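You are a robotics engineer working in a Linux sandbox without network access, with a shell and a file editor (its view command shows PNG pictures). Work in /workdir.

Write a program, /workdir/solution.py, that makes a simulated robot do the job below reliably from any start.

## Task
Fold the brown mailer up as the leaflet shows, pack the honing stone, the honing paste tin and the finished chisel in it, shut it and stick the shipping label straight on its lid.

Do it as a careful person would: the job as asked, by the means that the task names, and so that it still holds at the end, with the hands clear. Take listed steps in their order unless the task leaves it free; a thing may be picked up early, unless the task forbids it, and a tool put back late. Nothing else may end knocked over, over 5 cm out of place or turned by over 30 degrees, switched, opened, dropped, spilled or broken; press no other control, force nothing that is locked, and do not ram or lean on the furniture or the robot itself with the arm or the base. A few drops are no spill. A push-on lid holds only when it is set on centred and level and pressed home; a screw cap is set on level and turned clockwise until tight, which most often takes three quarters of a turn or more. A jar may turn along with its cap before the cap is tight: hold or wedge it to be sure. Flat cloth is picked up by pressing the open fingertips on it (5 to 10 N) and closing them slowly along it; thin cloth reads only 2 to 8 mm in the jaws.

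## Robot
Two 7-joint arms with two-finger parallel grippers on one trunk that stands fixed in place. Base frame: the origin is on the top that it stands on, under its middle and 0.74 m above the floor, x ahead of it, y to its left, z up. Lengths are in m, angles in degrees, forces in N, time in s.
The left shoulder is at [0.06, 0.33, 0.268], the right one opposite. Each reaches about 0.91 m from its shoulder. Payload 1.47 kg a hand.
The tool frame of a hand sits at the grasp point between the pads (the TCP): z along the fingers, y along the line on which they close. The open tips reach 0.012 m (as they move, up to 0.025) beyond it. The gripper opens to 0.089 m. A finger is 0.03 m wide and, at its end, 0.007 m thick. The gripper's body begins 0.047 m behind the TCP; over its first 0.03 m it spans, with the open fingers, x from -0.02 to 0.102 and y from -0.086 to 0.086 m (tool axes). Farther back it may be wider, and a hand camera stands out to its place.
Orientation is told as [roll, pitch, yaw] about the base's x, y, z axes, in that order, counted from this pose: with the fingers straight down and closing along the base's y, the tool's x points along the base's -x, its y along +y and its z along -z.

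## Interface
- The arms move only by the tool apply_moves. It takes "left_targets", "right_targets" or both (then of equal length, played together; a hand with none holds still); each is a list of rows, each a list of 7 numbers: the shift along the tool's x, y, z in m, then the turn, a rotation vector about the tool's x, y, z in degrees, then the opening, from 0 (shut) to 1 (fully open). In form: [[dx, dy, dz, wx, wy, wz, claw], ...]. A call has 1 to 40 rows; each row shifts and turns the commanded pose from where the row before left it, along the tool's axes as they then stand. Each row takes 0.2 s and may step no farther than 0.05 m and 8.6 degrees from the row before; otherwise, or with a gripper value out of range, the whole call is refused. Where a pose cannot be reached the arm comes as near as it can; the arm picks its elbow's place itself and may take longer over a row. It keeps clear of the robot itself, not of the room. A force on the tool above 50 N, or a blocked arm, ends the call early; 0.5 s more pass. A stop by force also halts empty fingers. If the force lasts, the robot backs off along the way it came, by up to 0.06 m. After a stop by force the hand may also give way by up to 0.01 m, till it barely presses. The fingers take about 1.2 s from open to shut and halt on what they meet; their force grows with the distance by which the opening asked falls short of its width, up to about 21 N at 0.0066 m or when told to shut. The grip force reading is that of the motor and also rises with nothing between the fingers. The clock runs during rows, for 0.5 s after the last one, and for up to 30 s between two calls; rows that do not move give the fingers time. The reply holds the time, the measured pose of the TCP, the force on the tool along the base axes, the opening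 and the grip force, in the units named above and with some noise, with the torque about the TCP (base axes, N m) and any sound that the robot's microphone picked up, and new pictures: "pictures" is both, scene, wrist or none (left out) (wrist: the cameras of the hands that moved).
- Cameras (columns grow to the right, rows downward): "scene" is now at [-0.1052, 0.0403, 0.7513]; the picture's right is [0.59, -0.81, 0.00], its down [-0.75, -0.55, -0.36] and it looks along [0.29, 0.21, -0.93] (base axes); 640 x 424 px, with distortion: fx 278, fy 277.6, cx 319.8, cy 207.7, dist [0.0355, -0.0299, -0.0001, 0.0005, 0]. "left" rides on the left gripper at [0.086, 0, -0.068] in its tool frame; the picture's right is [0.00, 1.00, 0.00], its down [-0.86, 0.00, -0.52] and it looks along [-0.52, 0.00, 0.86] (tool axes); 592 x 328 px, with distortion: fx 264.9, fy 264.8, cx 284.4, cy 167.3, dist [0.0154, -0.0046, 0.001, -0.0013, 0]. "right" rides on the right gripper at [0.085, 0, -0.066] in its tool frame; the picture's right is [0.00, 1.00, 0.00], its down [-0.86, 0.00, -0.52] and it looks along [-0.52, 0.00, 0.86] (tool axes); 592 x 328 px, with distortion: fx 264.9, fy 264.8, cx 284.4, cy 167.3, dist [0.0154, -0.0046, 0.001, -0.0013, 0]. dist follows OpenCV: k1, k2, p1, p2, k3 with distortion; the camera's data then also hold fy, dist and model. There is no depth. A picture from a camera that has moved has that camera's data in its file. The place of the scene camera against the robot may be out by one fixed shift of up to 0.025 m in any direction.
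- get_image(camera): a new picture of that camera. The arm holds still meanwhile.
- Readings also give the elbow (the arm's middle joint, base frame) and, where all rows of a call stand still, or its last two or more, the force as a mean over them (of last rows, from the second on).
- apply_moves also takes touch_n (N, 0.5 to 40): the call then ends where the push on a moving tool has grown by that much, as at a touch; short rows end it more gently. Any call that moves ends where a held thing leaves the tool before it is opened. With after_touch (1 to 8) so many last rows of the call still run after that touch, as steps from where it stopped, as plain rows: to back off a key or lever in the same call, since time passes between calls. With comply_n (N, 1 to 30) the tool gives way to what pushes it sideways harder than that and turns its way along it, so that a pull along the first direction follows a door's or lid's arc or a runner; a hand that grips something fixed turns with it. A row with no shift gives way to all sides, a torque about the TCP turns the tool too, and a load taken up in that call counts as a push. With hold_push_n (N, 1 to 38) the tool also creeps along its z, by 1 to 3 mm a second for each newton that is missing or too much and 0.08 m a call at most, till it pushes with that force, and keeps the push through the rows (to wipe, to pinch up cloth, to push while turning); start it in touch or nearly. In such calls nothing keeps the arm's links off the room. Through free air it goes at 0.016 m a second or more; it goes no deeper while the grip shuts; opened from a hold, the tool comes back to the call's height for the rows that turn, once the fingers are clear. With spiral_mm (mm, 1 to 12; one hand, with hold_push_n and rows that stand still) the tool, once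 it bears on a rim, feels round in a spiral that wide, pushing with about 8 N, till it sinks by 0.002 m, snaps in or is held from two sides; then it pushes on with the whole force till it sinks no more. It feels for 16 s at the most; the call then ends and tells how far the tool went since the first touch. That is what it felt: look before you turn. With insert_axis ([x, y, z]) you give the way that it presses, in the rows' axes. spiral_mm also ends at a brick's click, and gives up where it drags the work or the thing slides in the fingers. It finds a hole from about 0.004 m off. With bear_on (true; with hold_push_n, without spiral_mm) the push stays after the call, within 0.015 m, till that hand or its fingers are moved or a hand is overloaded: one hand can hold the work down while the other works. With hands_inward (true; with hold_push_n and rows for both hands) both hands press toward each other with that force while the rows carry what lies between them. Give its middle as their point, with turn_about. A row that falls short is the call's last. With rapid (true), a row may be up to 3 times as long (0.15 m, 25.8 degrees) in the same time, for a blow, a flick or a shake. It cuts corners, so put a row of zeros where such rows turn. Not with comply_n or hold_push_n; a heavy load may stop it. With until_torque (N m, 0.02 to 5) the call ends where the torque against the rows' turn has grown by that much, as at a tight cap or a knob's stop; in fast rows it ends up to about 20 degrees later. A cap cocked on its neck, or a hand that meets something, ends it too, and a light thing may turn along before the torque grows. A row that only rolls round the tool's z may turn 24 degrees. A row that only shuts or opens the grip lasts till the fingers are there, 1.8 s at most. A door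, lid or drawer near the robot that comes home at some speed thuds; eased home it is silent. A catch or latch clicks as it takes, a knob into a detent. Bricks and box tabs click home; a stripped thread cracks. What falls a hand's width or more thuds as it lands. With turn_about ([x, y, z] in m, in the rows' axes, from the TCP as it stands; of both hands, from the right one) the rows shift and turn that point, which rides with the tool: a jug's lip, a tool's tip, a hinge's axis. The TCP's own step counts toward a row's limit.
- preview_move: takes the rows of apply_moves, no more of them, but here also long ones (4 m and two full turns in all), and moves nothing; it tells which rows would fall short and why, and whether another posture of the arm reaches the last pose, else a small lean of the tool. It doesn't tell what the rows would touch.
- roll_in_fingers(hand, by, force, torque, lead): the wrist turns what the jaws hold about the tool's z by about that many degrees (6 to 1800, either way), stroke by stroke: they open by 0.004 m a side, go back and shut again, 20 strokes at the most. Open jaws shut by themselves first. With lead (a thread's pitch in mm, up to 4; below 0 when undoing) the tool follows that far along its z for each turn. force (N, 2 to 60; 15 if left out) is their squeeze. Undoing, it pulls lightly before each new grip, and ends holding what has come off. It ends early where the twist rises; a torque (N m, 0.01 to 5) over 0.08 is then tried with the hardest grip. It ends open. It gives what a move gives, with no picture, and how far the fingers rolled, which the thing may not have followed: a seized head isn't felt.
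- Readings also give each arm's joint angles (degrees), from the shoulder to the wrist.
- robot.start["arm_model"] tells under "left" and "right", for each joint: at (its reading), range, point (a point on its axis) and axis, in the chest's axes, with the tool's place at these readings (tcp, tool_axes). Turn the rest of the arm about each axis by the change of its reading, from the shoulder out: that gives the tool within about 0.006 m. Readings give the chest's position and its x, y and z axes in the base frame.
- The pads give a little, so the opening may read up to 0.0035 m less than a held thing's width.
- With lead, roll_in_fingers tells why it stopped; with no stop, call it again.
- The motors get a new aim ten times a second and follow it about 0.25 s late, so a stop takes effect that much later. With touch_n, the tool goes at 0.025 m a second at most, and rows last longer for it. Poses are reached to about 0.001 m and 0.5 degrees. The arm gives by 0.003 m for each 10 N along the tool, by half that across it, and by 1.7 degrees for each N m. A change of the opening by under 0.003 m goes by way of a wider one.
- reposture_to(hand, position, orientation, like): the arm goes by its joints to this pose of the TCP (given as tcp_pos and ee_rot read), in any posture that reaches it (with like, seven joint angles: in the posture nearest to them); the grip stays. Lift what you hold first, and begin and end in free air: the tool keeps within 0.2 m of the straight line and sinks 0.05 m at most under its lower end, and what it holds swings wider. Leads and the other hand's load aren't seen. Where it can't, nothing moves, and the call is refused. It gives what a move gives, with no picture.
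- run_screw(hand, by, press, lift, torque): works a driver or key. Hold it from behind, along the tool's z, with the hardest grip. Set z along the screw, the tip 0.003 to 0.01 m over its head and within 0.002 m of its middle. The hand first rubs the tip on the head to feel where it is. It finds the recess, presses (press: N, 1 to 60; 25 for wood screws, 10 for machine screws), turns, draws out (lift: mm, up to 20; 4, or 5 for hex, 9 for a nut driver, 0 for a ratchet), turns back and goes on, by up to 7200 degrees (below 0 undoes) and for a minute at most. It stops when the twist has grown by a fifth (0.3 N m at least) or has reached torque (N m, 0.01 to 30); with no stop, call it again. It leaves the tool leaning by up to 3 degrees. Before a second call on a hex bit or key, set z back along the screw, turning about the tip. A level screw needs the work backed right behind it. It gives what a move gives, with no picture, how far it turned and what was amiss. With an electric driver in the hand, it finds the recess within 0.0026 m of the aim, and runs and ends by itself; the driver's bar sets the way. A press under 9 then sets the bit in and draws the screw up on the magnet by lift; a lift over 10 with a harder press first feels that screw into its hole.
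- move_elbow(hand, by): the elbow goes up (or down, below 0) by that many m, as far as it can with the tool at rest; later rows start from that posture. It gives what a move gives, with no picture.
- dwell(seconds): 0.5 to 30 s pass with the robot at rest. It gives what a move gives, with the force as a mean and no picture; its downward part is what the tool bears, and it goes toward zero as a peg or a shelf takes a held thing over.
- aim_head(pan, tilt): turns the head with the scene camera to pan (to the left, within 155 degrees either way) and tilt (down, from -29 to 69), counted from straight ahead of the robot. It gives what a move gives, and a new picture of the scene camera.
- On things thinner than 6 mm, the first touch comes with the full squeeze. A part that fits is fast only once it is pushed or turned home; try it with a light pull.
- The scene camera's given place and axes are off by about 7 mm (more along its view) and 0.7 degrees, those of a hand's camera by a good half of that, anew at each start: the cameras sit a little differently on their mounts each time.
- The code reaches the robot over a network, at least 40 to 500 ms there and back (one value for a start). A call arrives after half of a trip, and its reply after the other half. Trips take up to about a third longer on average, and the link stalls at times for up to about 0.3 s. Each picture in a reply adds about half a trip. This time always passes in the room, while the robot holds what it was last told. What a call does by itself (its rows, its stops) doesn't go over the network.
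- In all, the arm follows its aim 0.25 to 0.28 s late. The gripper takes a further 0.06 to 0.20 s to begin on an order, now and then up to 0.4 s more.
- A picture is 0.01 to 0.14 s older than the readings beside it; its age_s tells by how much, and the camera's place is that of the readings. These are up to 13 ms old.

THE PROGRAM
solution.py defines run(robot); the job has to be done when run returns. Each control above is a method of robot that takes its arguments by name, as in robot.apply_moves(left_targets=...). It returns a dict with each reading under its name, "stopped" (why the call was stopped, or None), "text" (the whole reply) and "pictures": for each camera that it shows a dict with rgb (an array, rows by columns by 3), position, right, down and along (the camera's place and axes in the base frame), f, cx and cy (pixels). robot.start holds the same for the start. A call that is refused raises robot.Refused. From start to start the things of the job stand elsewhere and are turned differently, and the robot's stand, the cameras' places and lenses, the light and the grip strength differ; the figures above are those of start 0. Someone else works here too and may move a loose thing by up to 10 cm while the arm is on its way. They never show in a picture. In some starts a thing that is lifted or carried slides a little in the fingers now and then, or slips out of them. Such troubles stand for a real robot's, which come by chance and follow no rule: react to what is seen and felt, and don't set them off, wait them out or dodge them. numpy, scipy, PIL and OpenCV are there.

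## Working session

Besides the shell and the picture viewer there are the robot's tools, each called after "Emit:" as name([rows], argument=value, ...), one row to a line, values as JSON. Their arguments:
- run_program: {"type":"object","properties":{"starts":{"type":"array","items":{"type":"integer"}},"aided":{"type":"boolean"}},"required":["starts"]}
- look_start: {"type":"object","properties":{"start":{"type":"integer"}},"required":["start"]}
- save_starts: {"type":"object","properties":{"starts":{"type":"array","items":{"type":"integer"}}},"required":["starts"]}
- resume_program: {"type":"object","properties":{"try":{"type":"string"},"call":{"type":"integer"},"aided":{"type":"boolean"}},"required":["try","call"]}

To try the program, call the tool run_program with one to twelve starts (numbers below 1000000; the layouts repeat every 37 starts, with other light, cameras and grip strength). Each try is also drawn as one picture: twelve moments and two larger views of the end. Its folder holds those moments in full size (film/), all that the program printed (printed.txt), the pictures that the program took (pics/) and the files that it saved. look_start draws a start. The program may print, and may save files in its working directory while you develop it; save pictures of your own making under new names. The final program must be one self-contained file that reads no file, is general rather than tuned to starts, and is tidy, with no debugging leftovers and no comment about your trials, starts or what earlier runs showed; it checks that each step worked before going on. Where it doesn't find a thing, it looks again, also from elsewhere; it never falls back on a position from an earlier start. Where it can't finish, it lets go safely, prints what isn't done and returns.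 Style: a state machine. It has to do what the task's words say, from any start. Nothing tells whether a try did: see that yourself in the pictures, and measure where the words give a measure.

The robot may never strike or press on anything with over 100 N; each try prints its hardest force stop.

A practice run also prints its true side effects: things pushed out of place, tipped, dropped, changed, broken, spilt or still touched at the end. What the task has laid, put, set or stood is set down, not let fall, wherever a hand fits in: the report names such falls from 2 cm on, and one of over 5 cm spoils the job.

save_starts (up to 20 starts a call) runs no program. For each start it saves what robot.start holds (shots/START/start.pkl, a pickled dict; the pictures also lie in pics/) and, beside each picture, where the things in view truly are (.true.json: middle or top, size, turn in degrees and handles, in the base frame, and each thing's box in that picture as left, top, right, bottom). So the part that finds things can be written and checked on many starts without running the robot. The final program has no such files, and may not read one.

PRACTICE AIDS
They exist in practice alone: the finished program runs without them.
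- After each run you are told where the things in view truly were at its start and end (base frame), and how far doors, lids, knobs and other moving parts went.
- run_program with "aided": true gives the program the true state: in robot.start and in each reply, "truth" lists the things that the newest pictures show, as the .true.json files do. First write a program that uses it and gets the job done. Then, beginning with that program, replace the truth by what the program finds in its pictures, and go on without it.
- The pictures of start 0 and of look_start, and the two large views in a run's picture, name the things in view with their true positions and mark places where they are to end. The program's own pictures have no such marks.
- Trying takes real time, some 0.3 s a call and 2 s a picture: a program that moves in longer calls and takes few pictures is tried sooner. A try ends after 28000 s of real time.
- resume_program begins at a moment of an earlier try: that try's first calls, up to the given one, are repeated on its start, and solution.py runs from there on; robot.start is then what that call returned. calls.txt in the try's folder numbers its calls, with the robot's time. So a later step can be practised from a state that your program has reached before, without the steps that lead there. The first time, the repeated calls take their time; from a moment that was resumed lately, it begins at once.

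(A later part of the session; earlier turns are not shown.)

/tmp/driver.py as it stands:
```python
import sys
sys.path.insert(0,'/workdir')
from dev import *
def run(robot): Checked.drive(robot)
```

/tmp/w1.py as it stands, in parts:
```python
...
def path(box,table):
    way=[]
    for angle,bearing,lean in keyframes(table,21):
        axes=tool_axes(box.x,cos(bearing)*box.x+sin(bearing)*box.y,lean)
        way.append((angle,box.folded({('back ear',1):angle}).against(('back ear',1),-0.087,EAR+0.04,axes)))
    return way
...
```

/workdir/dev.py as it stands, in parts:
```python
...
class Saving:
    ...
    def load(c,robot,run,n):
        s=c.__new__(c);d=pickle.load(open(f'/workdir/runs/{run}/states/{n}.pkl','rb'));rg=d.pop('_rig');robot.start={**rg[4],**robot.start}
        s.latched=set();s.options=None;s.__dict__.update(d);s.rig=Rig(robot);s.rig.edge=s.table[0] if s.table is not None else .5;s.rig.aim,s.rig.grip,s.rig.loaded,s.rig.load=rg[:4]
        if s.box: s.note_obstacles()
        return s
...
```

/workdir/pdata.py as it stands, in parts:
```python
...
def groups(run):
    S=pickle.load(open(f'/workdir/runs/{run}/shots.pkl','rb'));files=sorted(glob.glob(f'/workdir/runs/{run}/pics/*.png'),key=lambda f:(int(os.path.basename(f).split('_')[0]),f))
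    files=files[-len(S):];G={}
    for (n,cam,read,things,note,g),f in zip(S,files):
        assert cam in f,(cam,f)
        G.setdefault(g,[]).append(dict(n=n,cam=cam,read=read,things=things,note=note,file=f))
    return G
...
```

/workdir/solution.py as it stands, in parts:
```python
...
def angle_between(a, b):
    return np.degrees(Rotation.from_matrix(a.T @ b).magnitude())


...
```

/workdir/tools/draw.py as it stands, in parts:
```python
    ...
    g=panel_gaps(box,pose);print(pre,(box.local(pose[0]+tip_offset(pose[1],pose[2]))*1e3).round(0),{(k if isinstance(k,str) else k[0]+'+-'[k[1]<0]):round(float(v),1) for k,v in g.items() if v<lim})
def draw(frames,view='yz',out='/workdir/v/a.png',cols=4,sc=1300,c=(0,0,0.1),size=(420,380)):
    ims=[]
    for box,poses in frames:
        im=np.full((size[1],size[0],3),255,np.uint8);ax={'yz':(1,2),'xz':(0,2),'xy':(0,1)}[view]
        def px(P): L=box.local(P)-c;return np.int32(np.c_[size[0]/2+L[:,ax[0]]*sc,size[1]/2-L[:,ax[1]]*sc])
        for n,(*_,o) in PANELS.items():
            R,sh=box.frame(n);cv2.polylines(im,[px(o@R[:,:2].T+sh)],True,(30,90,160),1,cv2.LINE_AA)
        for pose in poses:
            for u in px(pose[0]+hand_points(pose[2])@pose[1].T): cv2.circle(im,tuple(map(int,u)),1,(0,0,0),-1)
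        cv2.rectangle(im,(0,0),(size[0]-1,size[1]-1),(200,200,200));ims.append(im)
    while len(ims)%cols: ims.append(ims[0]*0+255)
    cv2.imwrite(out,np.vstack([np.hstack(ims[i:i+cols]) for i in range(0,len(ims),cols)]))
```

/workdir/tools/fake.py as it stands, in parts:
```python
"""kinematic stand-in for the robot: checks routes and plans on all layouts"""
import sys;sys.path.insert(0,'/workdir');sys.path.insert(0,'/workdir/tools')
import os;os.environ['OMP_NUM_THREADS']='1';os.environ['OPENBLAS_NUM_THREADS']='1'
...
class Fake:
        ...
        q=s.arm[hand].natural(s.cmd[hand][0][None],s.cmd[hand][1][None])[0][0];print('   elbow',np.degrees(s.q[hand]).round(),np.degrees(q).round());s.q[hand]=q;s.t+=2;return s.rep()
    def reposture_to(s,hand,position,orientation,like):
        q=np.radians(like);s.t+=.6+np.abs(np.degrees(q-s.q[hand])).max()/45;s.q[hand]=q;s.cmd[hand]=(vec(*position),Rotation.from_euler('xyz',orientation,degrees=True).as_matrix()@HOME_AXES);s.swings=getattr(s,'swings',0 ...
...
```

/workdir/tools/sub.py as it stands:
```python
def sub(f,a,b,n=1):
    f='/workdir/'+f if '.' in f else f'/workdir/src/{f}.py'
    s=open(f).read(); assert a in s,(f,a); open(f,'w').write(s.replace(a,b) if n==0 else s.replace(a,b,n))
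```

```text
truly, at the end (base frame, m): shipping label middle [0.387, -0.09, 0.064], turned 99.0 degrees; brown mailer left wall top middle [0.412, -0.22, 0.065], turned to 85.0 degrees (shut 90.0, open 0.0); brown mailer right wall top middle [0.376, -0.012, 0.065], turned to 83.7 degrees (shut 90.0, open 0.0); brown mailer left lid wing middle [0.408, -0.213, 0.039], turned to 89.1 degrees (shut 90.0, open 0.0); brown mailer left outer wall middle [0.412, -0.223, 0.033], turned to 89.6 degrees (shut 90.0, open 0.0); brown mailer left inner wall middle [0.411, -0.216, 0.034], turned to 94.3 degrees (shut 90.0, open 0.0); brown mailer right lid wing middle [0.375, -0.021, 0.039], turned to 89.1 degrees (shut 90.0, open 0.0); brown mailer right inner wall middle [0.377, -0.016, 0.034], turned to 95.6 degrees (shut 90.0, open 0.0); brown mailer right outer wall middle [0.376, -0.009, 0.033], turned to 89.6 degrees (shut 90.0, open 0.0); brown mailer lid middle [0.391, -0.117, 0.062], turned to 93.3 degrees (shut 90.0, open 0.0); brown mailer front wall middle [0.455, -0.106, 0.033], turned to 88.8 degrees (shut 90.0, open 0.0); brown mailer tuck flap middle [0.451, -0.107, 0.032], turned to 86.1 degrees (shut 90.0, open 0.0); brown mailer back wall middle [0.333, -0.127, 0.033], turned to 88.9 degrees (shut 90.0, open 0.0)
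truly, parts that move: brown mailer right front ear turns from 90 (shut) to 0 (open) degrees: -0 at the start, -68.5 to 163.8 on the way, 89.5 at the end; brown mailer front wall turns from 90 (shut) to 0 (open) degrees: 0 at the start, 0 to 161.8 on the way, 88.8 at the end; brown mailer right outer wall turns from 90 (shut) to 0 (open) degrees: 0 at the start, -0.4 to 90.4 on the way, 89.6 at the end; brown mailer right wall top turns from 90 (shut) to 0 (open) degrees: 0 at the start, -0.6 to 99.1 on the way, 83.7 at the end; brown mailer right inner wall turns from 90 (shut) to 0 (open) degrees: 0 at the start, 0 to 108.8 on the way, 95.6 at the end; brown mailer left front ear turns from 90 (shut) to 0 (open) degrees: -0 at the start, -68.5 to 166.7 on the way, 89.5 at the end; brown mailer right back ear turns from 90 (shut) to 0 (open) degrees: 0 at the start, -2.9 to 164.2 on the way, 89.5 at the end; brown mailer back wall turns from 90 (shut) to 0 (open) degrees: -0 at the start, -0 to 137.6 on the way, 88.9 at the end

start 61: the program ran to its end; ended at 844 s after 582 calls; force stops 0; side effects: none; picture: runs/079_start61/film.png
truly, at the start (base frame, m): brown mailer middle [0.269, -0.115, 0.002], turned 87.0 degrees; honing stone middle [0.231, -0.566, 0.009], turned 176.0 degrees; brown mailer inside top [0.265, -0.115, 0.003], turned 87.0 degrees; honing paste tin middle [0.366, -0.405, 0.009], turned 167.0 degrees; finished chisel middle [0.191, -0.469, 0.01], turned 39.0 degrees; shipping label middle [0.157, 0.146, 0.075], turned 56.0 degrees; brown mailer right front ear middle [0.369, 0.011, 0.002], turned to -0.0 degrees (shut 90.0, open 0.0); brown mailer front wall middle [0.362, -0.121, 0.002], turned to 0.0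 degrees (shut 90.0, open 0.0); brown mailer right outer wall middle [0.278, 0.025, 0.002], turned to 0.0 degrees (shut 90.0, open 0.0); brown mailer right wall top middle [0.28, 0.059, 0.002], turned to 0.0 degrees (shut 90.0, open 0.0); brown mailer right inner wall middle [0.282, 0.094, 0.002], turned to 0.0 degrees (shut 90.0, open 0.0); brown mailer right back ear middle [0.186, 0.023, 0.002], turned to 0.0 degrees (shut 90.0, open 0.0); maple dowel middle [0.187, -0.972, 0.033], turned 90.0 degrees; brown mailer left front ear middle [0.353, -0.253, 0.002], turned to -0.0 degrees (shut 90.0, open 0.0); brown mailer back wall middle [0.176, -0.109, 0.002], turned to -0.0 degrees (shut 90.0, open 0.0); brown mailer left outer wall middle [0.261, -0.255, 0.002], turned to 0.0 degrees (shut 90.0, open 0.0)
truly, at the end (base frame, m): shipping label middle [0.322, -0.136, 0.064], turned 106.0 degrees; brown mailer left wall top middle [0.369, -0.26, 0.065], turned to 84.3 degrees (shut 90.0, open 0.0); brown mailer right wall top middle [0.299, -0.061, 0.065], turned to 83.0 degrees (shut 90.0, open 0.0); brown mailer left lid wing middle [0.366, -0.253, 0.039], turned to 89.1 degrees (shut 90.0, open 0.0); brown mailer left outer wall middle [0.37, -0.263, 0.033], turned to 89.6 degrees (shut 90.0, open 0.0); brown mailer left inner wall middle [0.368, -0.256, 0.034], turned to 95.0 degrees (shut 90.0, open 0.0); brown mailer right lid wing middle [0.302, -0.069, 0.039], turned to 89.1 degrees (shut 90.0, open 0.0); brown mailer lid middle [0.334, -0.161, 0.062], turned to 91.2 degrees (shut 90.0, open 0.0); brown mailer front wall middle [0.393, -0.14, 0.033], turned to 89.4 degrees (shut 90.0, open 0.0); brown mailer right inner wall middle [0.301, -0.065, 0.034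], turned to 96.3 degrees (shut 90.0, open 0.0); brown mailer tuck flap middle [0.39, -0.141, 0.032], turned to 88.4 degrees (shut 90.0, open 0.0); brown mailer right outer wall middle [0.298, -0.058, 0.033], turned to 89.6 degrees (shut 90.0, open 0.0); brown mailer back wall middle [0.277, -0.181, 0.033], turned to 91.0 degrees (shut 90.0, open 0.0); label feeder middle [0.129, 0.165, 0.038], turned 56.0 degrees
truly, parts that move: brown mailer right front ear turns from 90 (shut) to 0 (open) degrees: -0 at the start, -62.9 to 166.5 on the way, 89.5 at the end; brown mailer front wall turns from 90 (shut) to 0 (open) degrees: 0 at the start, 0 to 160.2 on the way, 89.4 at the end; brown mailer right outer wall turns from 90 (shut) to 0 (open) degrees: 0 at the start, -0.1 to 90.4 on the way, 89.6 at the end; brown mailer right wall top turns from 90 (shut) to 0 (open) degrees: 0 at the start, -0.6 to 98.4 on the way, 83 at the end; brown mailer right inner wall turns from 90 (shut) to 0 (open) degrees: 0 at the start, 0 to 109.2 on the way, 96.3 at the end; brown mailer right back ear turns from 90 (shut) to 0 (open) degrees: 0 at the start, -3.7 to 166.1 on the way, 89.5 at the end; brown mailer left front ear turns from 90 (shut) to 0 (open) degrees: -0 at the start, -62.9 to 166.1 on the way, 89.5 at the end; brown mailer back wall turns from 90 (shut) to 0 (open) degrees: -0 at the start, -0.6 to 138.4 on the way, 91 at the end

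start 66: the program ran to its end; ended at 885 s after 585 calls; force stops 0; side effects: none; picture: runs/079_start66/film.png
truly, at the start (base frame, m): brown mailer middle [0.263, -0.106, 0.002], turned 61.0 degrees; honing stone middle [0.317, -0.618, 0.009], turned 167.0 degrees; brown mailer inside top [0.259, -0.104, 0.003], turned 61.0 degrees; honing paste tin middle [0.12, -0.542, 0.009], turned -158.0 degrees; finished chisel middle [0.255, -0.443, 0.01], turned -164.0 degrees; shipping label middle [0.283, 0.23, 0.075], turned 95.0 degrees; brown mailer right front ear middle [0.407, -0.035, 0.002], turned to -0.0 degrees (shut 90.0, open 0.0); brown mailer right outer wall middle [0.331, 0.016, 0.002], turned to 0.0 degrees (shut 90.0, open 0.0); brown mailer right wall top middle [0.347, 0.047, 0.002], turned to 0.0 degrees (shut 90.0, open 0.0); brown mailer right inner wall middle [0.364, 0.077, 0.002], turned to 0.0 degrees (shut 90.0, open 0.0); brown mailer front wall middle [0.344, -0.151, 0.002], turned to 0.0 degrees (shut 90.0, open 0.0); brown mailer right back ear middle [0.247, 0.054, 0.002], turned to 0.0 degrees (shut 90.0, open 0.0); brown mailer back wall middle [0.181, -0.061, 0.002], turned to -0.0 degrees (shut 90.0, open 0.0); label feeder middle [0.25, 0.227, 0.038], turned 95.0 degrees; maple dowel middle [0.187, -0.972, 0.033], turned 90.0 degrees; brown mailer right lid wing middle [0.159, 0.089, 0.002], turned to 0.0 degrees (shut 90.0, open 0.0)
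truly, at the end (base frame, m): shipping label middle [0.333, -0.099, 0.064], turned 108.0 degrees; brown mailer left wall top middle [0.377, -0.222, 0.065], turned to 85.4 degrees (shut 90.0, open 0.0); brown mailer right wall top middle [0.309, -0.023, 0.065], turned to 82.6 degrees (shut 90.0, open 0.0); brown mailer left lid wing middle [0.372, -0.215, 0.039], turned to 89.1 degrees (shut 90.0, open 0.0); brown mailer left outer wall middle [0.378, -0.225, 0.033], turned to 89.6 degrees (shut 90.0, open 0.0); brown mailer left inner wall middle [0.375, -0.219, 0.034], turned to 93.9 degrees (shut 90.0, open 0.0); brown mailer right front ear middle [0.342, -0.012, 0.032], turned to 89.5 degrees (shut 90.0, open 0.0); brown mailer right lid wing middle [0.31, -0.031, 0.039], turned to 89.1 degrees (shut 90.0, open 0.0); brown mailer lid middle [0.341, -0.123, 0.062], turned to 92.7 degrees (shut 90.0, open 0.0); brown mailer front wall middle [0.402, -0.103, 0.033], turned to 89.1 degrees (shut 90.0, open 0.0); brown mailer right inner wall middle [0.311, -0.027, 0.034], turned to 96.7 degrees (shut 90.0, open 0.0); brown mailer right outer wall middle [0.308, -0.02, 0.033], turned to 89.6 degrees (shut 90.0, open 0.0); brown mailer tuck flap middle [0.398, -0.104, 0.032], turned to 86.7 degrees (shut 90.0, open 0.0); brown mailer back wall middle [0.285, -0.142, 0.033], turned to 89.5 degrees (shut 90.0, open 0.0); label feeder middle [0.25, 0.227, 0.038], turned 95.0 degrees
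truly, parts that move: brown mailer right front ear turns from 90 (shut) to 0 (open) degrees: -0 at the start, -62.2 to 165.8 on the way, 89.5 at the end; brown mailer right outer wall turns from 90 (shut) to 0 (open) degrees: 0 at the start, -0.3 to 90.4 on the way, 89.6 at the end; brown mailer right wall top turns from 90 (shut) to 0 (open) degrees: 0 at the start, -0.8 to 98.5 on the way, 82.6 at the end; brown mailer right inner wall turns from 90 (shut) to 0 (open) degrees: 0 at the start, 0 to 109.1 on the way, 96.7 at the end; brown mailer front wall turns from 90 (shut) to 0 (open) degrees: 0 at the start, 0 to 160.1 on the way, 89.1 at the end; brown mailer right back ear turns from 90 (shut) to 0 (open) degrees: 0 at the start, -2.7 to 166.8 on the way, 89.5 at the end; brown mailer back wall turns from 90 (shut) to 0 (open) degrees: -0 at the start, -0 to 137.1 on the way, 89.5 at the end; brown mailer right lid wing turns from 90 (shut) to 0 (open) degrees: 0 at the start, 0 to 158.1 on the way, 89.1 at the end

start 67: the program ran to its end; ended at 925 s after 594 calls; force stops 0; side effects: none; picture: runs/079_start67/film.png
truly, at the start (base frame, m): brown mailer middle [0.206, 0.042, 0.002], turned 108.0 degrees; honing stone middle [0.236, -0.288, 0.009], turned -164.0 degrees; brown mailer inside top [0.203, 0.041, 0.003], turned 108.0 degrees; honing paste tin middle [0.373, -0.147, 0.009], turned -1.0 degrees; finished chisel middle [0.238, -0.395, 0.01], turned -166.0 degrees; shipping label middle [0.249, 0.4, 0.075], turned 104.0 degrees; brown mailer left inner wall middle [0.271, -0.157, 0.002], turned to 0.0 degrees (shut 90.0, open 0.0); brown mailer left wall top middle [0.26, -0.125, 0.002], turned to 0.0 degrees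 (shut 90.0, open 0.0); brown mailer left front ear middle [0.334, -0.056, 0.002], turned to -0.0 degrees (shut 90.0, open 0.0); brown mailer left outer wall middle [0.249, -0.091, 0.002], turned to 0.0 degrees (shut 90.0, open 0.0); brown mailer front wall middle [0.295, 0.07, 0.002], turned to 0.0 degrees (shut 90.0, open 0.0); brown mailer right front ear middle [0.253, 0.196, 0.002], turned to -0.0 degrees (shut 90.0, open 0.0); brown mailer left back ear middle [0.16, -0.112, 0.002], turned to 0.0 degrees (shut 90.0, open 0.0); brown mailer right outer wall middle [0.164, 0.175, 0.002], turned to 0.0 degrees (shut 90.0, open 0.0); brown mailer right wall top middle [0.153, 0.208, 0.002], turned to 0.0 degrees (shut 90.0, open 0.0); brown mailer back wall middle [0.118, 0.013, 0.002], turned to -0.0 degrees (shut 90.0, open 0.0)
truly, at the end (base frame, m): shipping label middle [0.363, 0.187, 0.064], turned 91.0 degrees; brown mailer left wall top middle [0.368, 0.058, 0.065], turned to 83.1 degrees (shut 90.0, open 0.0); brown mailer right wall top middle [0.364, 0.268, 0.065], turned to 85.4 degrees (shut 90.0, open 0.0); brown mailer left lid wing middle [0.365, 0.065, 0.039], turned to 89.1 degrees (shut 90.0, open 0.0); brown mailer left outer wall middle [0.368, 0.054, 0.033], turned to 89.6 degrees (shut 90.0, open 0.0); brown mailer right lid wing middle [0.361, 0.26, 0.039], turned to 89.1 degrees (shut 90.0, open 0.0); brown mailer left inner wall middle [0.368, 0.061, 0.034], turned to 96.2 degrees (shut 90.0, open 0.0); brown mailer right outer wall middle [0.364, 0.271, 0.033], turned to 89.6 degrees (shut 90.0, open 0.0); brown mailer right inner wall middle [0.364, 0.264, 0.034], turned to 94.0 degrees (shut 90.0, open 0.0); brown mailer lid middle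 [0.363, 0.163, 0.062], turned to 93.4 degrees (shut 90.0, open 0.0); brown mailer front wall middle [0.427, 0.164, 0.033], turned to 89.9 degrees (shut 90.0, open 0.0); brown mailer tuck flap middle [0.423, 0.164, 0.032], turned to 85.9 degrees (shut 90.0, open 0.0); brown mailer back wall middle [0.304, 0.162, 0.033], turned to 88.8 degrees (shut 90.0, open 0.0); label feeder middle [0.217, 0.392, 0.038], turned 104.0 degrees
truly, parts that move: brown mailer left inner wall turns from 90 (shut) to 0 (open) degrees: 0 at the start, 0 to 108.6 on the way, 96.2 at the end; brown mailer left wall top turns from 90 (shut) to 0 (open) degrees: 0 at the start, -0.6 to 99 on the way, 83.1 at the end; brown mailer left front ear turns from 90 (shut) to 0 (open) degrees: -0 at the start, -72.8 to 165.8 on the way, 89.5 at the end; brown mailer left outer wall turns from 90 (shut) to 0 (open) degrees: 0 at the start, -0.1 to 90.4 on the way, 89.6 at the end; brown mailer front wall turns from 90 (shut) to 0 (open) degrees: 0 at the start, 0 to 162.5 on the way, 89.9 at the end; brown mailer right front ear turns from 90 (shut) to 0 (open) degrees: -0 at the start, -72.8 to 164.9 on the way, 89.5 at the end; brown mailer left back ear turns from 90 (shut) to 0 (open) degrees: 0 at the start, -2.8 to 168.6 on the way, 89.5 at the end; brown mailer right outer wall turns from 90 (shut) to 0 (open) degrees: 0 at the start, 0 to 90.4 on the way, 89.6 at the end

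start 68: the program ran to its end; ended at 845 s after 577 calls; force stops 0; side effects: none; picture: runs/079_start68/film.png
truly, at the start (base frame, m): brown mailer middle [0.281, 0.079, 0.002], turned 102.0 degrees; honing stone middle [0.296, -0.331, 0.009], turned -59.0 degrees; brown mailer inside top [0.277, 0.078, 0.003], turned 102.0 degrees; honing paste tin middle [0.348, -0.229, 0.009], turned -123.0 degrees; finished chisel middle [0.187, -0.223, 0.01], turned -174.0 degrees; shipping label middle [0.219, 0.551, 0.075], turned 116.0 degrees; brown mailer left inner wall middle [0.325, -0.126, 0.002], turned to 0.0 degrees (shut 90.0, open 0.0); brown mailer left wall top middle [0.318, -0.092, 0.002], turned to 0.0 degrees (shut 90.0, open 0.0); brown mailer left front ear middle [0.398, -0.031, 0.002], turned to -0.0 degrees (shut 90.0, open 0.0); brown mailer left outer wall middle [0.31, -0.058, 0.002], turned to 0.0 degrees (shut 90.0, open 0.0); brown mailer front wall middle [0.371, 0.098, 0.002], turned to 0.0 degrees (shut 90.0, open 0.0); brown mailer right front ear middle [0.342, 0.227, 0.002], turned to -0.0 degrees (shut 90.0, open 0.0); brown mailer left back ear middle [0.219, -0.07, 0.002], turned to 0.0 degrees (shut 90.0, open 0.0); brown mailer right outer wall middle [0.251, 0.215, 0.002], turned to 0.0 degrees (shut 90.0, open 0.0); brown mailer right wall top middle [0.244, 0.249, 0.002], turned to 0.0 degrees (shut 90.0, open 0.0); brown mailer back wall middle [0.19, 0.059, 0.002], turned to -0.0 degrees (shut 90.0, open 0.0)
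truly, at the end (base frame, m): shipping label middle [0.359, 0.186, 0.064], turned 92.0 degrees; brown mailer left wall top middle [0.366, 0.056, 0.065], turned to 85.1 degrees (shut 90.0, open 0.0); brown mailer right wall top middle [0.362, 0.266, 0.065], turned to 85.1 degrees (shut 90.0, open 0.0); brown mailer left lid wing middle [0.362, 0.064, 0.039], turned to 89.1 degrees (shut 90.0, open 0.0); brown mailer left outer wall middle [0.366, 0.053, 0.033], turned to 89.6 degrees (shut 90.0, open 0.0); brown mailer right lid wing middle [0.357, 0.258, 0.039], turned to 89.1 degrees (shut 90.0, open 0.0); brown mailer left inner wall middle [0.366, 0.06, 0.034], turned to 94.2 degrees (shut 90.0, open 0.0); brown mailer right outer wall middle [0.362, 0.27, 0.033], turned to 89.6 degrees (shut 90.0, open 0.0); brown mailer right inner wall middle [0.362, 0.263, 0.034], turned to 94.3 degrees (shut 90.0, open 0.0); brown mailer lid middle [0.359, 0.161, 0.062], turned to 95.0 degrees (shut 90.0, open 0.0); brown mailer front wall middle [0.426, 0.163, 0.033], turned to 89.5 degrees (shut 90.0, open 0.0); brown mailer tuck flap middle [0.421, 0.162, 0.032], turned to 84.2 degrees (shut 90.0, open 0.0); brown mailer back wall middle [0.301, 0.16, 0.033], turned to 87.2 degrees (shut 90.0, open 0.0); label feeder middle [0.19, 0.536, 0.038], turned 116.0 degrees
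truly, parts that move: brown mailer left inner wall turns from 90 (shut) to 0 (open) degrees: 0 at the start, 0 to 108.9 on the way, 94.2 at the end; brown mailer left wall top turns from 90 (shut) to 0 (open) degrees: 0 at the start, -0.6 to 98.6 on the way, 85.1 at the end; brown mailer left front ear turns from 90 (shut) to 0 (open) degrees: -0 at the start, -68 to 164.9 on the way, 89.5 at the end; brown mailer left outer wall turns from 90 (shut) to 0 (open) degrees: 0 at the start, -0.6 to 90.4 on the way, 89.6 at the end; brown mailer front wall turns from 90 (shut) to 0 (open) degrees: 0 at the start, 0 to 161.7 on the way, 89.5 at the end; brown mailer right front ear turns from 90 (shut) to 0 (open) degrees: -0 at the start, -68 to 165.5 on the way, 89.5 at the end; brown mailer left back ear turns from 90 (shut) to 0 (open) degrees: 0 at the start, -3.1 to 171.5 on the way, 89.5 at the end; brown mailer right outer wall turns from 90 (shut) to 0 (open) degrees: 0 at the start, 0 to 90.4 on the way, 89.6 at the end
trouble: a move ended early: stopped (left hand): the held thing left the tool; the commanded pose is now the measured one

start 70: the program ran to its end; ended at 873 s after 518 calls; force stops 0; side effects: none; picture: runs/079_start70/film.png
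truly, at the start (base frame, m): brown mailer middle [0.321, 0.116, 0.002], turned 90.0 degrees; honing stone middle [0.418, -0.334, 0.009], turned -102.0 degrees; brown mailer inside top [0.317, 0.116, 0.003], turned 90.0 degrees; honing paste tin middle [0.411, -0.218, 0.009], turned -25.0 degrees; finished chisel middle [0.256, -0.209, 0.01], turned -154.0 degrees; shipping label middle [0.162, 0.565, 0.075], turned 71.0 degrees; brown mailer left inner wall middle [0.32, -0.094, 0.002], turned to 0.0 degrees (shut 90.0, open 0.0); brown mailer left front ear middle [0.412, -0.017, 0.002], turned to -0.0 degrees (shut 90.0, open 0.0); brown mailer left wall top middle [0.32, -0.059, 0.002], turned to 0.0 degrees (shut 90.0, open 0.0); brown mailer left outer wall middle [0.32, -0.024, 0.002], turned to 0.0 degrees (shut 90.0, open 0.0); brown mailer right front ear middle [0.412, 0.248, 0.002], turned to -0.0 degrees (shut 90.0, open 0.0); brown mailer right outer wall middle [0.321, 0.256, 0.002], turned to 0.0 degrees (shut 90.0, open 0.0); brown mailer right wall top middle [0.321, 0.29, 0.002], turned to 0.0 degrees (shut 90.0, open 0.0); brown mailer left back ear middle [0.229, -0.017, 0.002], turned to 0.0 degrees (shut 90.0, open 0.0); brown mailer right inner wall middle [0.321, 0.325, 0.002], turned to 0.0 degrees (shut 90.0, open 0.0); brown mailer front wall middle [0.413, 0.115, 0.002], turned to 0.0 degrees (shut 90.0, open 0.0)
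truly, at the end (base frame, m): shipping label middle [0.383, 0.192, 0.064], turned 94.0 degrees; brown mailer left wall top middle [0.397, 0.062, 0.065], turned to 83.3 degrees (shut 90.0, open 0.0); brown mailer right wall top middle [0.379, 0.272, 0.065], turned to 86.3 degrees (shut 90.0, open 0.0); brown mailer left lid wing middle [0.393, 0.07, 0.039], turned to 89.1 degrees (shut 90.0, open 0.0); brown mailer left outer wall middle [0.397, 0.059, 0.033], turned to 89.6 degrees (shut 90.0, open 0.0); brown mailer left inner wall middle [0.397, 0.066, 0.034], turned to 96.0 degrees (shut 90.0, open 0.0); brown mailer right lid wing middle [0.376, 0.264, 0.039], turned to 89.1 degrees (shut 90.0, open 0.0); brown mailer right outer wall middle [0.379, 0.275, 0.033], turned to 89.6 degrees (shut 90.0, open 0.0); brown mailer right inner wall middle [0.379, 0.268, 0.034], turned to 93.0 degrees (shut 90.0, open 0.0); brown mailer lid middle [0.384, 0.167, 0.062], turned to 94.1 degrees (shut 90.0, open 0.0); brown mailer front wall middle [0.45, 0.173, 0.033], turned to 89.1 degrees (shut 90.0, open 0.0); brown mailer tuck flap middle [0.445, 0.172, 0.032], turned to 85.2 degrees (shut 90.0, open 0.0); brown mailer back wall middle [0.326, 0.162, 0.033], turned to 88.1 degrees (shut 90.0, open 0.0)
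truly, parts that move: brown mailer left inner wall turns from 90 (shut) to 0 (open) degrees: 0 at the start, 0 to 109.4 on the way, 96 at the end; brown mailer left front ear turns from 90 (shut) to 0 (open) degrees: -0 at the start, -66 to 165.1 on the way, 89.5 at the end; brown mailer left wall top turns from 90 (shut) to 0 (open) degrees: 0 at the start, -0.7 to 96.7 on the way, 83.3 at the end; brown mailer left outer wall turns from 90 (shut) to 0 (open) degrees: 0 at the start, -0.1 to 90.4 on the way, 89.6 at the end; brown mailer right front ear turns from 90 (shut) to 0 (open) degrees: -0 at the start, -66 to 166.8 on the way, 89.5 at the end; brown mailer right outer wall turns from 90 (shut) to 0 (open) degrees: 0 at the start, 0 to 90.4 on the way, 89.6 at the end; brown mailer right wall top turns from 90 (shut) to 0 (open) degrees: 0 at the start, 0 to 97.2 on the way, 86.3 at the end; brown mailer left back ear turns from 90 (shut) to 0 (open) degrees: 0 at the start, -3.6 to 169.2 on the way, 89.5 at the end

start 159: the program ran to its end; ended at 925 s after 583 calls; force stops 0; side effects: none; picture: runs/079_start159/film.png
truly, at the start (base frame, m): brown mailer middle [0.216, 0.133, 0.002], turned 91.0 degrees; honing stone middle [0.268, -0.192, 0.009], turned 72.0 degrees; brown mailer inside top [0.212, 0.133, 0.003], turned 91.0 degrees; honing paste tin middle [0.23, -0.328, 0.009], turned -178.0 degrees; finished chisel middle [0.059, -0.226, 0.01], turned 180.0 degrees; shipping label middle [0.014, 0.495, 0.075], turned 119.0 degrees; brown mailer right front ear middle [0.304, 0.267, 0.002], turned to -0.0 degrees (shut 90.0, open 0.0); brown mailer front wall middle [0.308, 0.135, 0.002], turned to 0.0 degrees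 (shut 90.0, open 0.0); brown mailer left front ear middle [0.31, 0.002, 0.002], turned to -0.0 degrees (shut 90.0, open 0.0); brown mailer left inner wall middle [0.22, -0.076, 0.002], turned to 0.0 degrees (shut 90.0, open 0.0); brown mailer right outer wall middle [0.212, 0.273, 0.002], turned to 0.0 degrees (shut 90.0, open 0.0); brown mailer left wall top middle [0.219, -0.042, 0.002], turned to 0.0 degrees (shut 90.0, open 0.0); brown mailer right wall top middle [0.212, 0.307, 0.002], turned to 0.0 degrees (shut 90.0, open 0.0); brown mailer right inner wall middle [0.211, 0.342, 0.002], turned to 0.0 degrees (shut 90.0, open 0.0); brown mailer left outer wall middle [0.219, -0.007, 0.002], turned to 0.0 degrees (shut 90.0, open 0.0); brown mailer right back ear middle [0.121, 0.263, 0.002], turned to 0.0 degrees (shut 90.0, open 0.0)
truly, at the end (base frame, m): shipping label middle [0.314, 0.187, 0.064], turned 91.0 degrees; brown mailer left wall top middle [0.318, 0.056, 0.065], turned to 83.8 degrees (shut 90.0, open 0.0); brown mailer right wall top middle [0.315, 0.267, 0.065], turned to 85.3 degrees (shut 90.0, open 0.0); brown mailer left lid wing middle [0.315, 0.064, 0.039], turned to 89.1 degrees (shut 90.0, open 0.0); brown mailer right lid wing middle [0.312, 0.259, 0.039], turned to 89.1 degrees (shut 90.0, open 0.0); brown mailer left outer wall middle [0.318, 0.053, 0.033], turned to 89.6 degrees (shut 90.0, open 0.0); brown mailer left inner wall middle [0.318, 0.06, 0.034], turned to 95.5 degrees (shut 90.0, open 0.0); brown mailer right outer wall middle [0.315, 0.27, 0.033], turned to 89.6 degrees (shut 90.0, open 0.0); brown mailer right inner wall middle [0.315, 0.263, 0.034], turned to 94.1 degrees (shut 90.0, open 0.0); brown mailer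 lid middle [0.313, 0.162, 0.062], turned to 93.7 degrees (shut 90.0, open 0.0); brown mailer front wall middle [0.379, 0.163, 0.033], turned to 89.2 degrees (shut 90.0, open 0.0); brown mailer tuck flap middle [0.374, 0.163, 0.032], turned to 85.6 degrees (shut 90.0, open 0.0); brown mailer back wall middle [0.254, 0.161, 0.033], turned to 88.5 degrees (shut 90.0, open 0.0)
truly, parts that move: brown mailer right front ear turns from 90 (shut) to 0 (open) degrees: -0 at the start, -59.5 to 166.5 on the way, 89.5 at the end; brown mailer front wall turns from 90 (shut) to 0 (open) degrees: 0 at the start, 0 to 158.9 on the way, 89.2 at the end; brown mailer left front ear turns from 90 (shut) to 0 (open) degrees: -0 at the start, -59.5 to 167.5 on the way, 89.5 at the end; brown mailer left inner wall turns from 90 (shut) to 0 (open) degrees: 0 at the start, 0 to 109.2 on the way, 95.5 at the end; brown mailer right outer wall turns from 90 (shut) to 0 (open) degrees: 0 at the start, 0 to 90.4 on the way, 89.6 at the end; brown mailer left wall top turns from 90 (shut) to 0 (open) degrees: 0 at the start, -0.6 to 98.6 on the way, 83.8 at the end; brown mailer right wall top turns from 90 (shut) to 0 (open) degrees: 0 at the start, 0 to 99.1 on the way, 85.3 at the end; brown mailer right inner wall turns from 90 (shut) to 0 (open) degrees: 0 at the start, 0 to 108.7 on the way, 94.1 at the end
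```

```bash
cd /workdir; ls runs/079_start37 runs/079_start37/film; ls runs/079_start37/pics | tail -4; tail -3 runs/079_start37/calls.txt | cut -c1-160; df -h /workdir | tail -1; for s in 55 68; do grep -n -i "held thing" runs/079_start$s/calls.txt | cut -c1-160; done
```

```text
runs/079_start37:
calls.txt
film
film.png
pics
printed.txt
solution.py

runs/079_start37/film:
00_0s.png
01_72s.png
02_156s.png
03_287s.png
04_376s.png
05_418s.png
06_481s.png
07_531s.png
08_612s.png
09_688s.png
10_756s.png
11_791s.png
613_left.json
613_left.png
614_right.json
614_right.png
582 790.3 s get_image
583 790.5 s get_image
584 790.6 s get_image
/dev/vda        252G  2.8G   79G   4% /
```

```bash
cd /workdir; cat > tools/verify.py <<'EOF'
"""verify.py RUN: per start, the last scene picture with the tray open and packed, and the end"""
import sys,glob,json,cv2,numpy as np
tiles=[]
for d in sorted(glob.glob(f'/workdir/runs/{sys.argv[1]}_start*'),key=lambda d:int(d.split('start')[-1])):
    if len(sys.argv)>2 and d.split('start')[-1] not in sys.argv[2:]: continue
    fs=sorted(glob.glob(d+'/pics/*.png'),key=lambda f:int(f.split('/')[-1].split('_')[0]))
    kinds=[f.split('_')[-1][:-4] for f in fs]
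    # a lone hand picture (find) followed by a full look; the last such with orange in it
    def orange(im):
        h=cv2.cvtColor(im,cv2.COLOR_BGR2HSV).astype(int);return ((h[...,0]<14)&(h[...,1]>140)&(h[...,2]>70)).sum()
    c=[i for i in range(3,len(fs)-3) if kinds[i+1:i+4]==['scene','left','right'] and kinds[i]!='scene' and kinds[i-1]==kinds[i]]
    a=cv2.imread(fs[c[-1]]) if c else np.zeros((328,592,3),np.uint8)
    for i in c[::-1]:
        j=json.load(open(fs[i][:-3]+'json'))
        if j['position'][2]<.23 and j['along'][2]<-.8: a=cv2.imread(fs[i]);break
    b=cv2.imread([f for f in fs if 'scene' in f][-1])
    w=np.argwhere(cv2.erode((b.min(2)>np.percentile(b.min(2),99)*.85).astype(np.uint8),np.ones((21,21))))
    w=w[(w[:,0]<260)&(w[:,1]>170)&(w[:,1]<470)] if len(w) else w
    y,x=np.median(w,0).astype(int) if len(w) else (150,320);y=max(y,55)
    t=np.hstack([cv2.resize(a[:,70:520],(302,220),interpolation=cv2.INTER_AREA),cv2.resize(b[y-55:y+55,x-50:x+74],(248,220))])
    cv2.putText(t,d.split('start')[-1],(3,20),0,.7,(0,255,255),2);tiles.append(t)
while len(tiles)%3: tiles.append(tiles[0]*0)
cv2.imwrite('/workdir/v/a.png',np.vstack([np.hstack(tiles[i:i+3]) for i in range(0,len(tiles),3)]))
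EOF
python tools/verify.py 079
```

```text
(no output)
```

View /workdir/v/a.png

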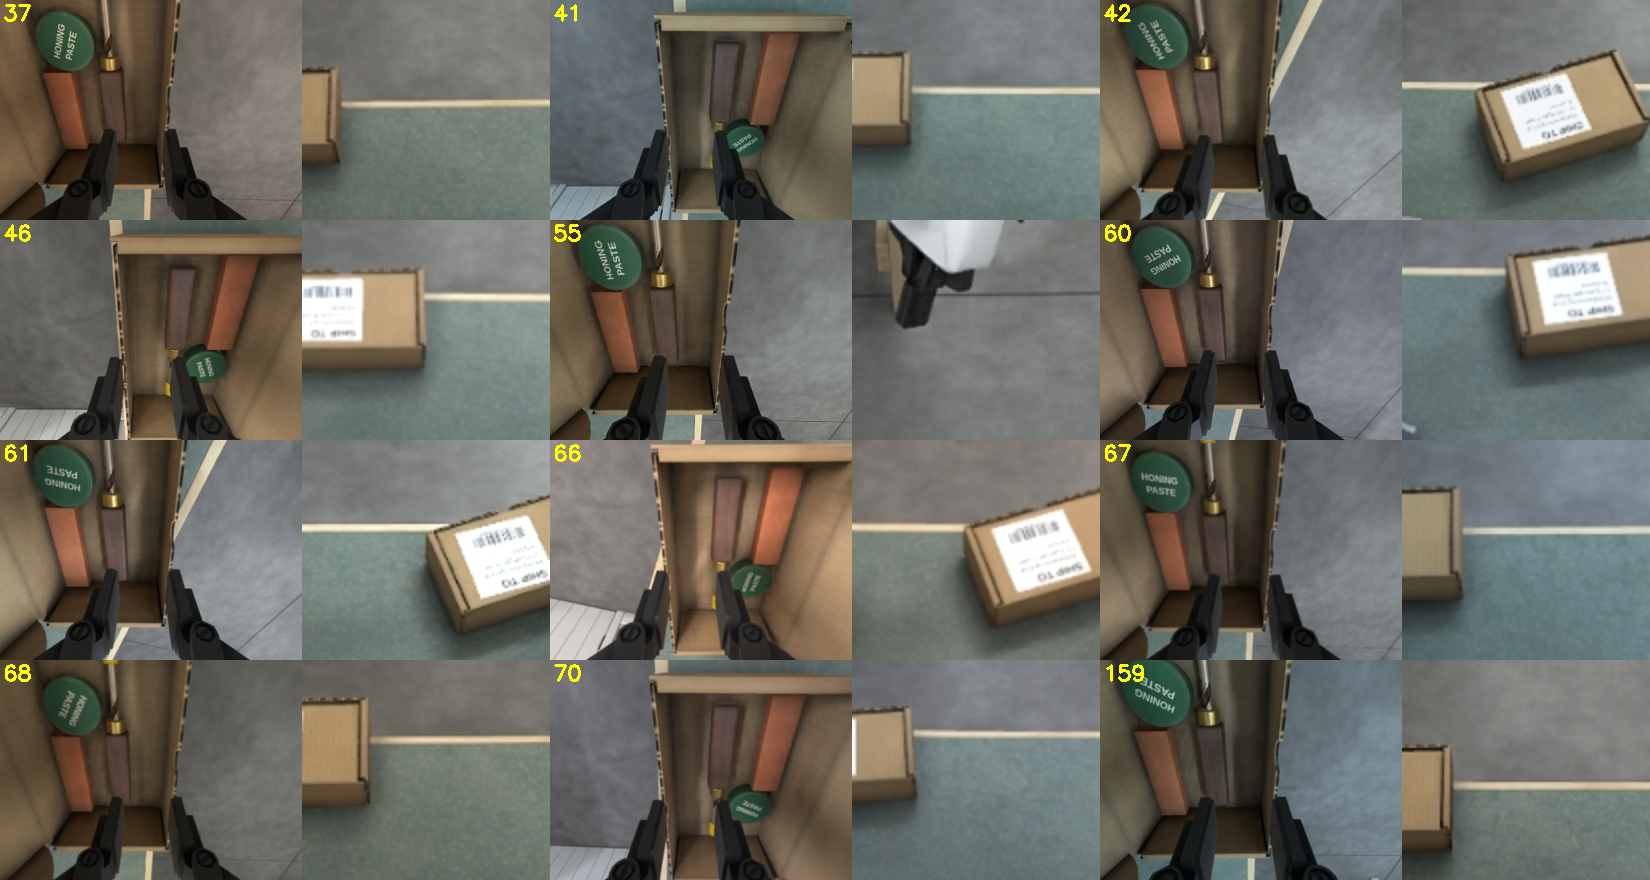

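```bash
cd /workdir; python - <<'EOF'
import sys;sys.path.insert(0,'/workdir/tools')
from sub import sub
a=open('tools/verify.py').read()
i=a.index("    w=np.argwhere");j=a.index("    cv2.putText")
a=a[:i]+'''    b=b[50:210,110:530];h=cv2.cvtColor(b,cv2.COLOR_BGR2HSV).astype(int);g=b.astype(int)
    m=cv2.morphologyEx(((g[...,2]-g[...,0])>np.median(g[...,2]-g[...,0])+28).astype(np.uint8),cv2.MORPH_OPEN,np.ones((9,9)))
    w=np.argwhere(m);y,x=((np.percentile(w,2,0)+np.percentile(w,98,0))/2).astype(int) if len(w) else (80,210);y=np.clip(y,55,105);x=np.clip(x,62,358)
    t=np.hstack([cv2.resize(a[:,70:520],(302,220),interpolation=cv2.INTER_AREA),cv2.resize(b[y-55:y+55,x-62:x+62],(248,220))])
'''+a[j:]
open('tools/verify.py','w').write(a)
EOF
python tools/verify.py 079
```

```text
(no output)
```

View /workdir/v/a.png

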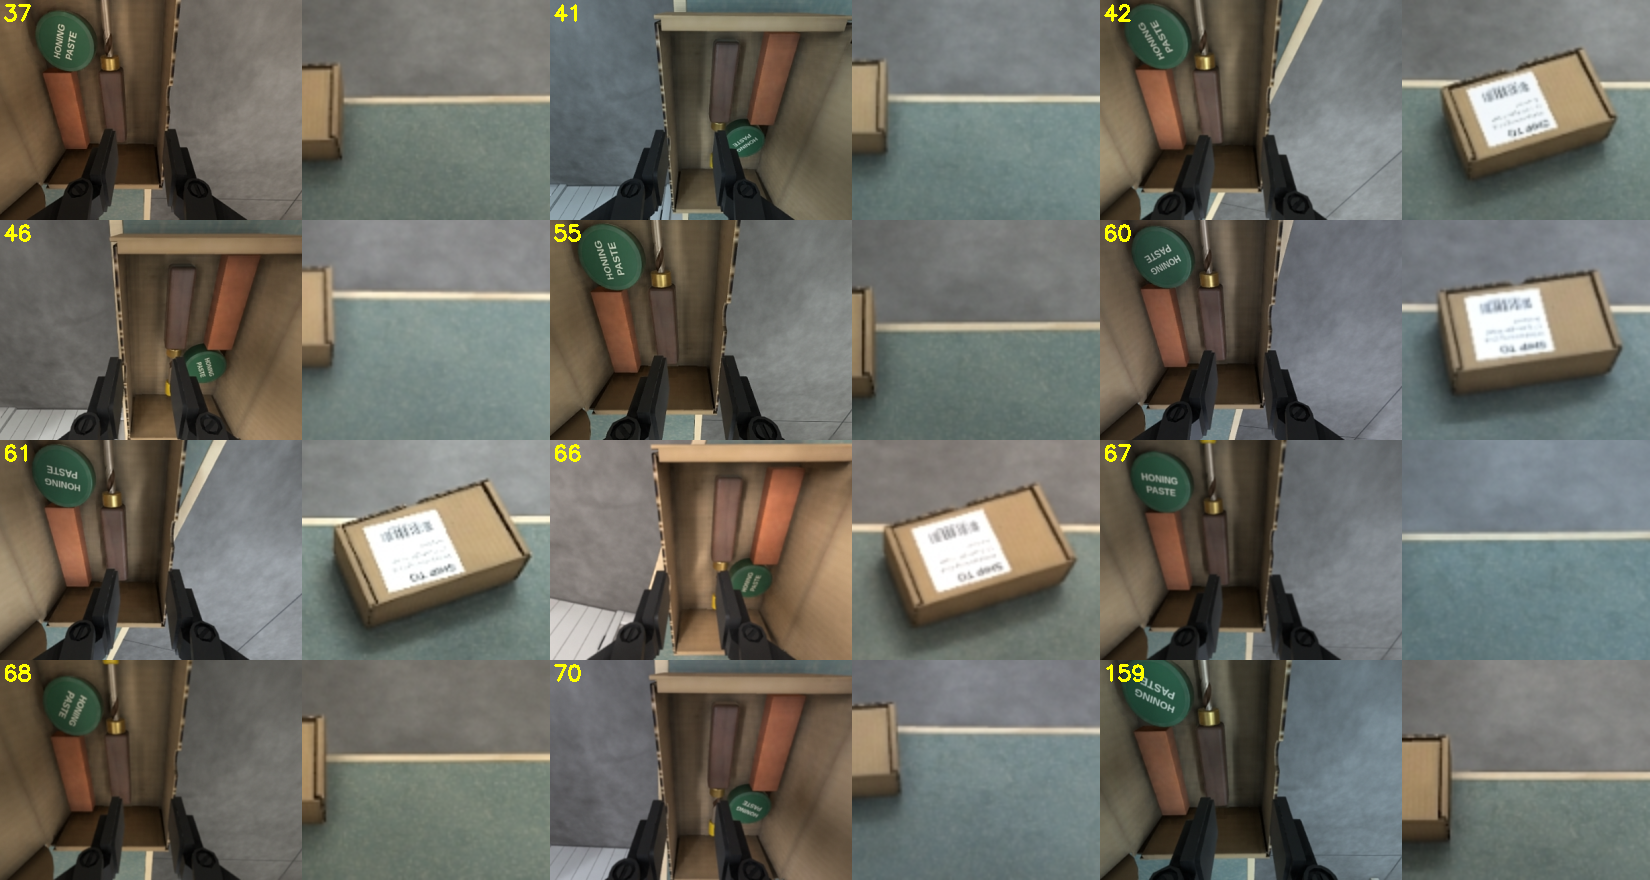

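```bash
cd /workdir; python - <<'EOF'
a=open('tools/verify.py').read()
i=a.index("    b=b[50:210");j=a.index("    t=np.hstack")
a=a[:i]+'''    J={k:json.load(open([f for f in fs if k in f.split('/')[-1]][-1][:-3]+'json')) for k in('scene','left','right')};S=J['scene']
    m=(np.array(J['left']['position'])+J['right']['position'])/2;p=np.array([m[0]-.17,m[1],.045])-S['position'];z=p@S['along']
    x,y=int(S['cx']+S['f']*(p@S['right'])/z),int(S['cy']+S['f']*(p@S['down'])/z);y=np.clip(y,55,369);x=np.clip(x,62,578)
'''+a[j:]
open('tools/verify.py','w').write(a)
EOF
python tools/verify.py 079
```

```text
(no output)
```

View /workdir/v/a.png

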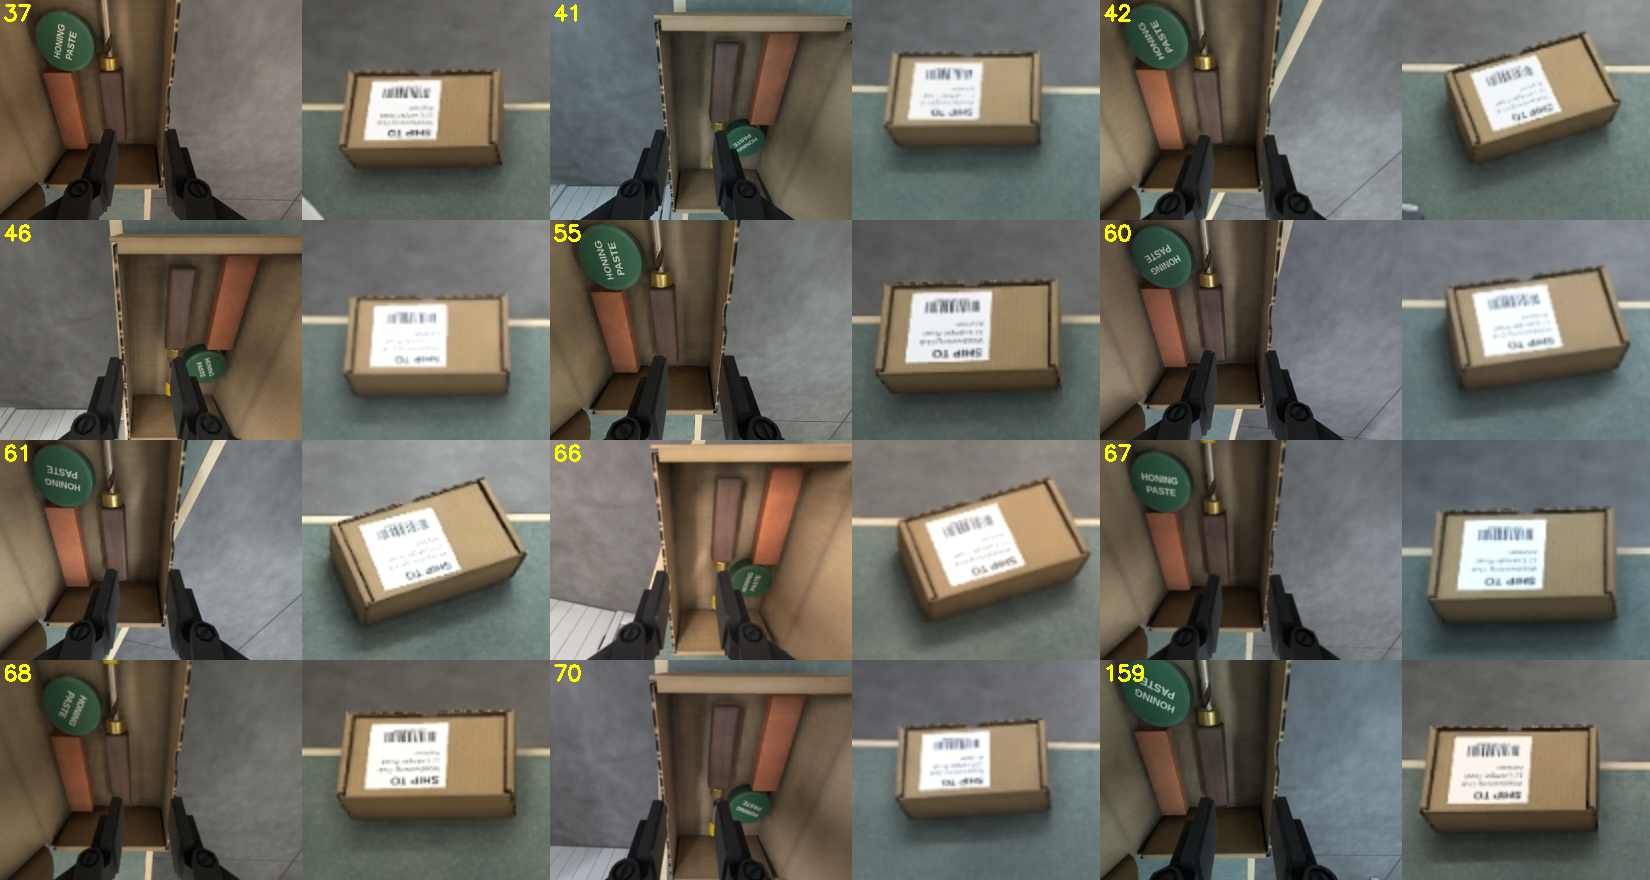

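```bash
cd /workdir; python - <<'EOF'
import sys;sys.path.insert(0,'/workdir/tools')
from sub import sub
sub('a_core','''def angle_between(a, b):
    return np.degrees(Rotation.from_matrix(a.T @ b).magnitude())


''','')
EOF
grep -l angle_between dev.py tools/*.py; cp /tmp/driver.py solution.py
```

```text
(no output)
```

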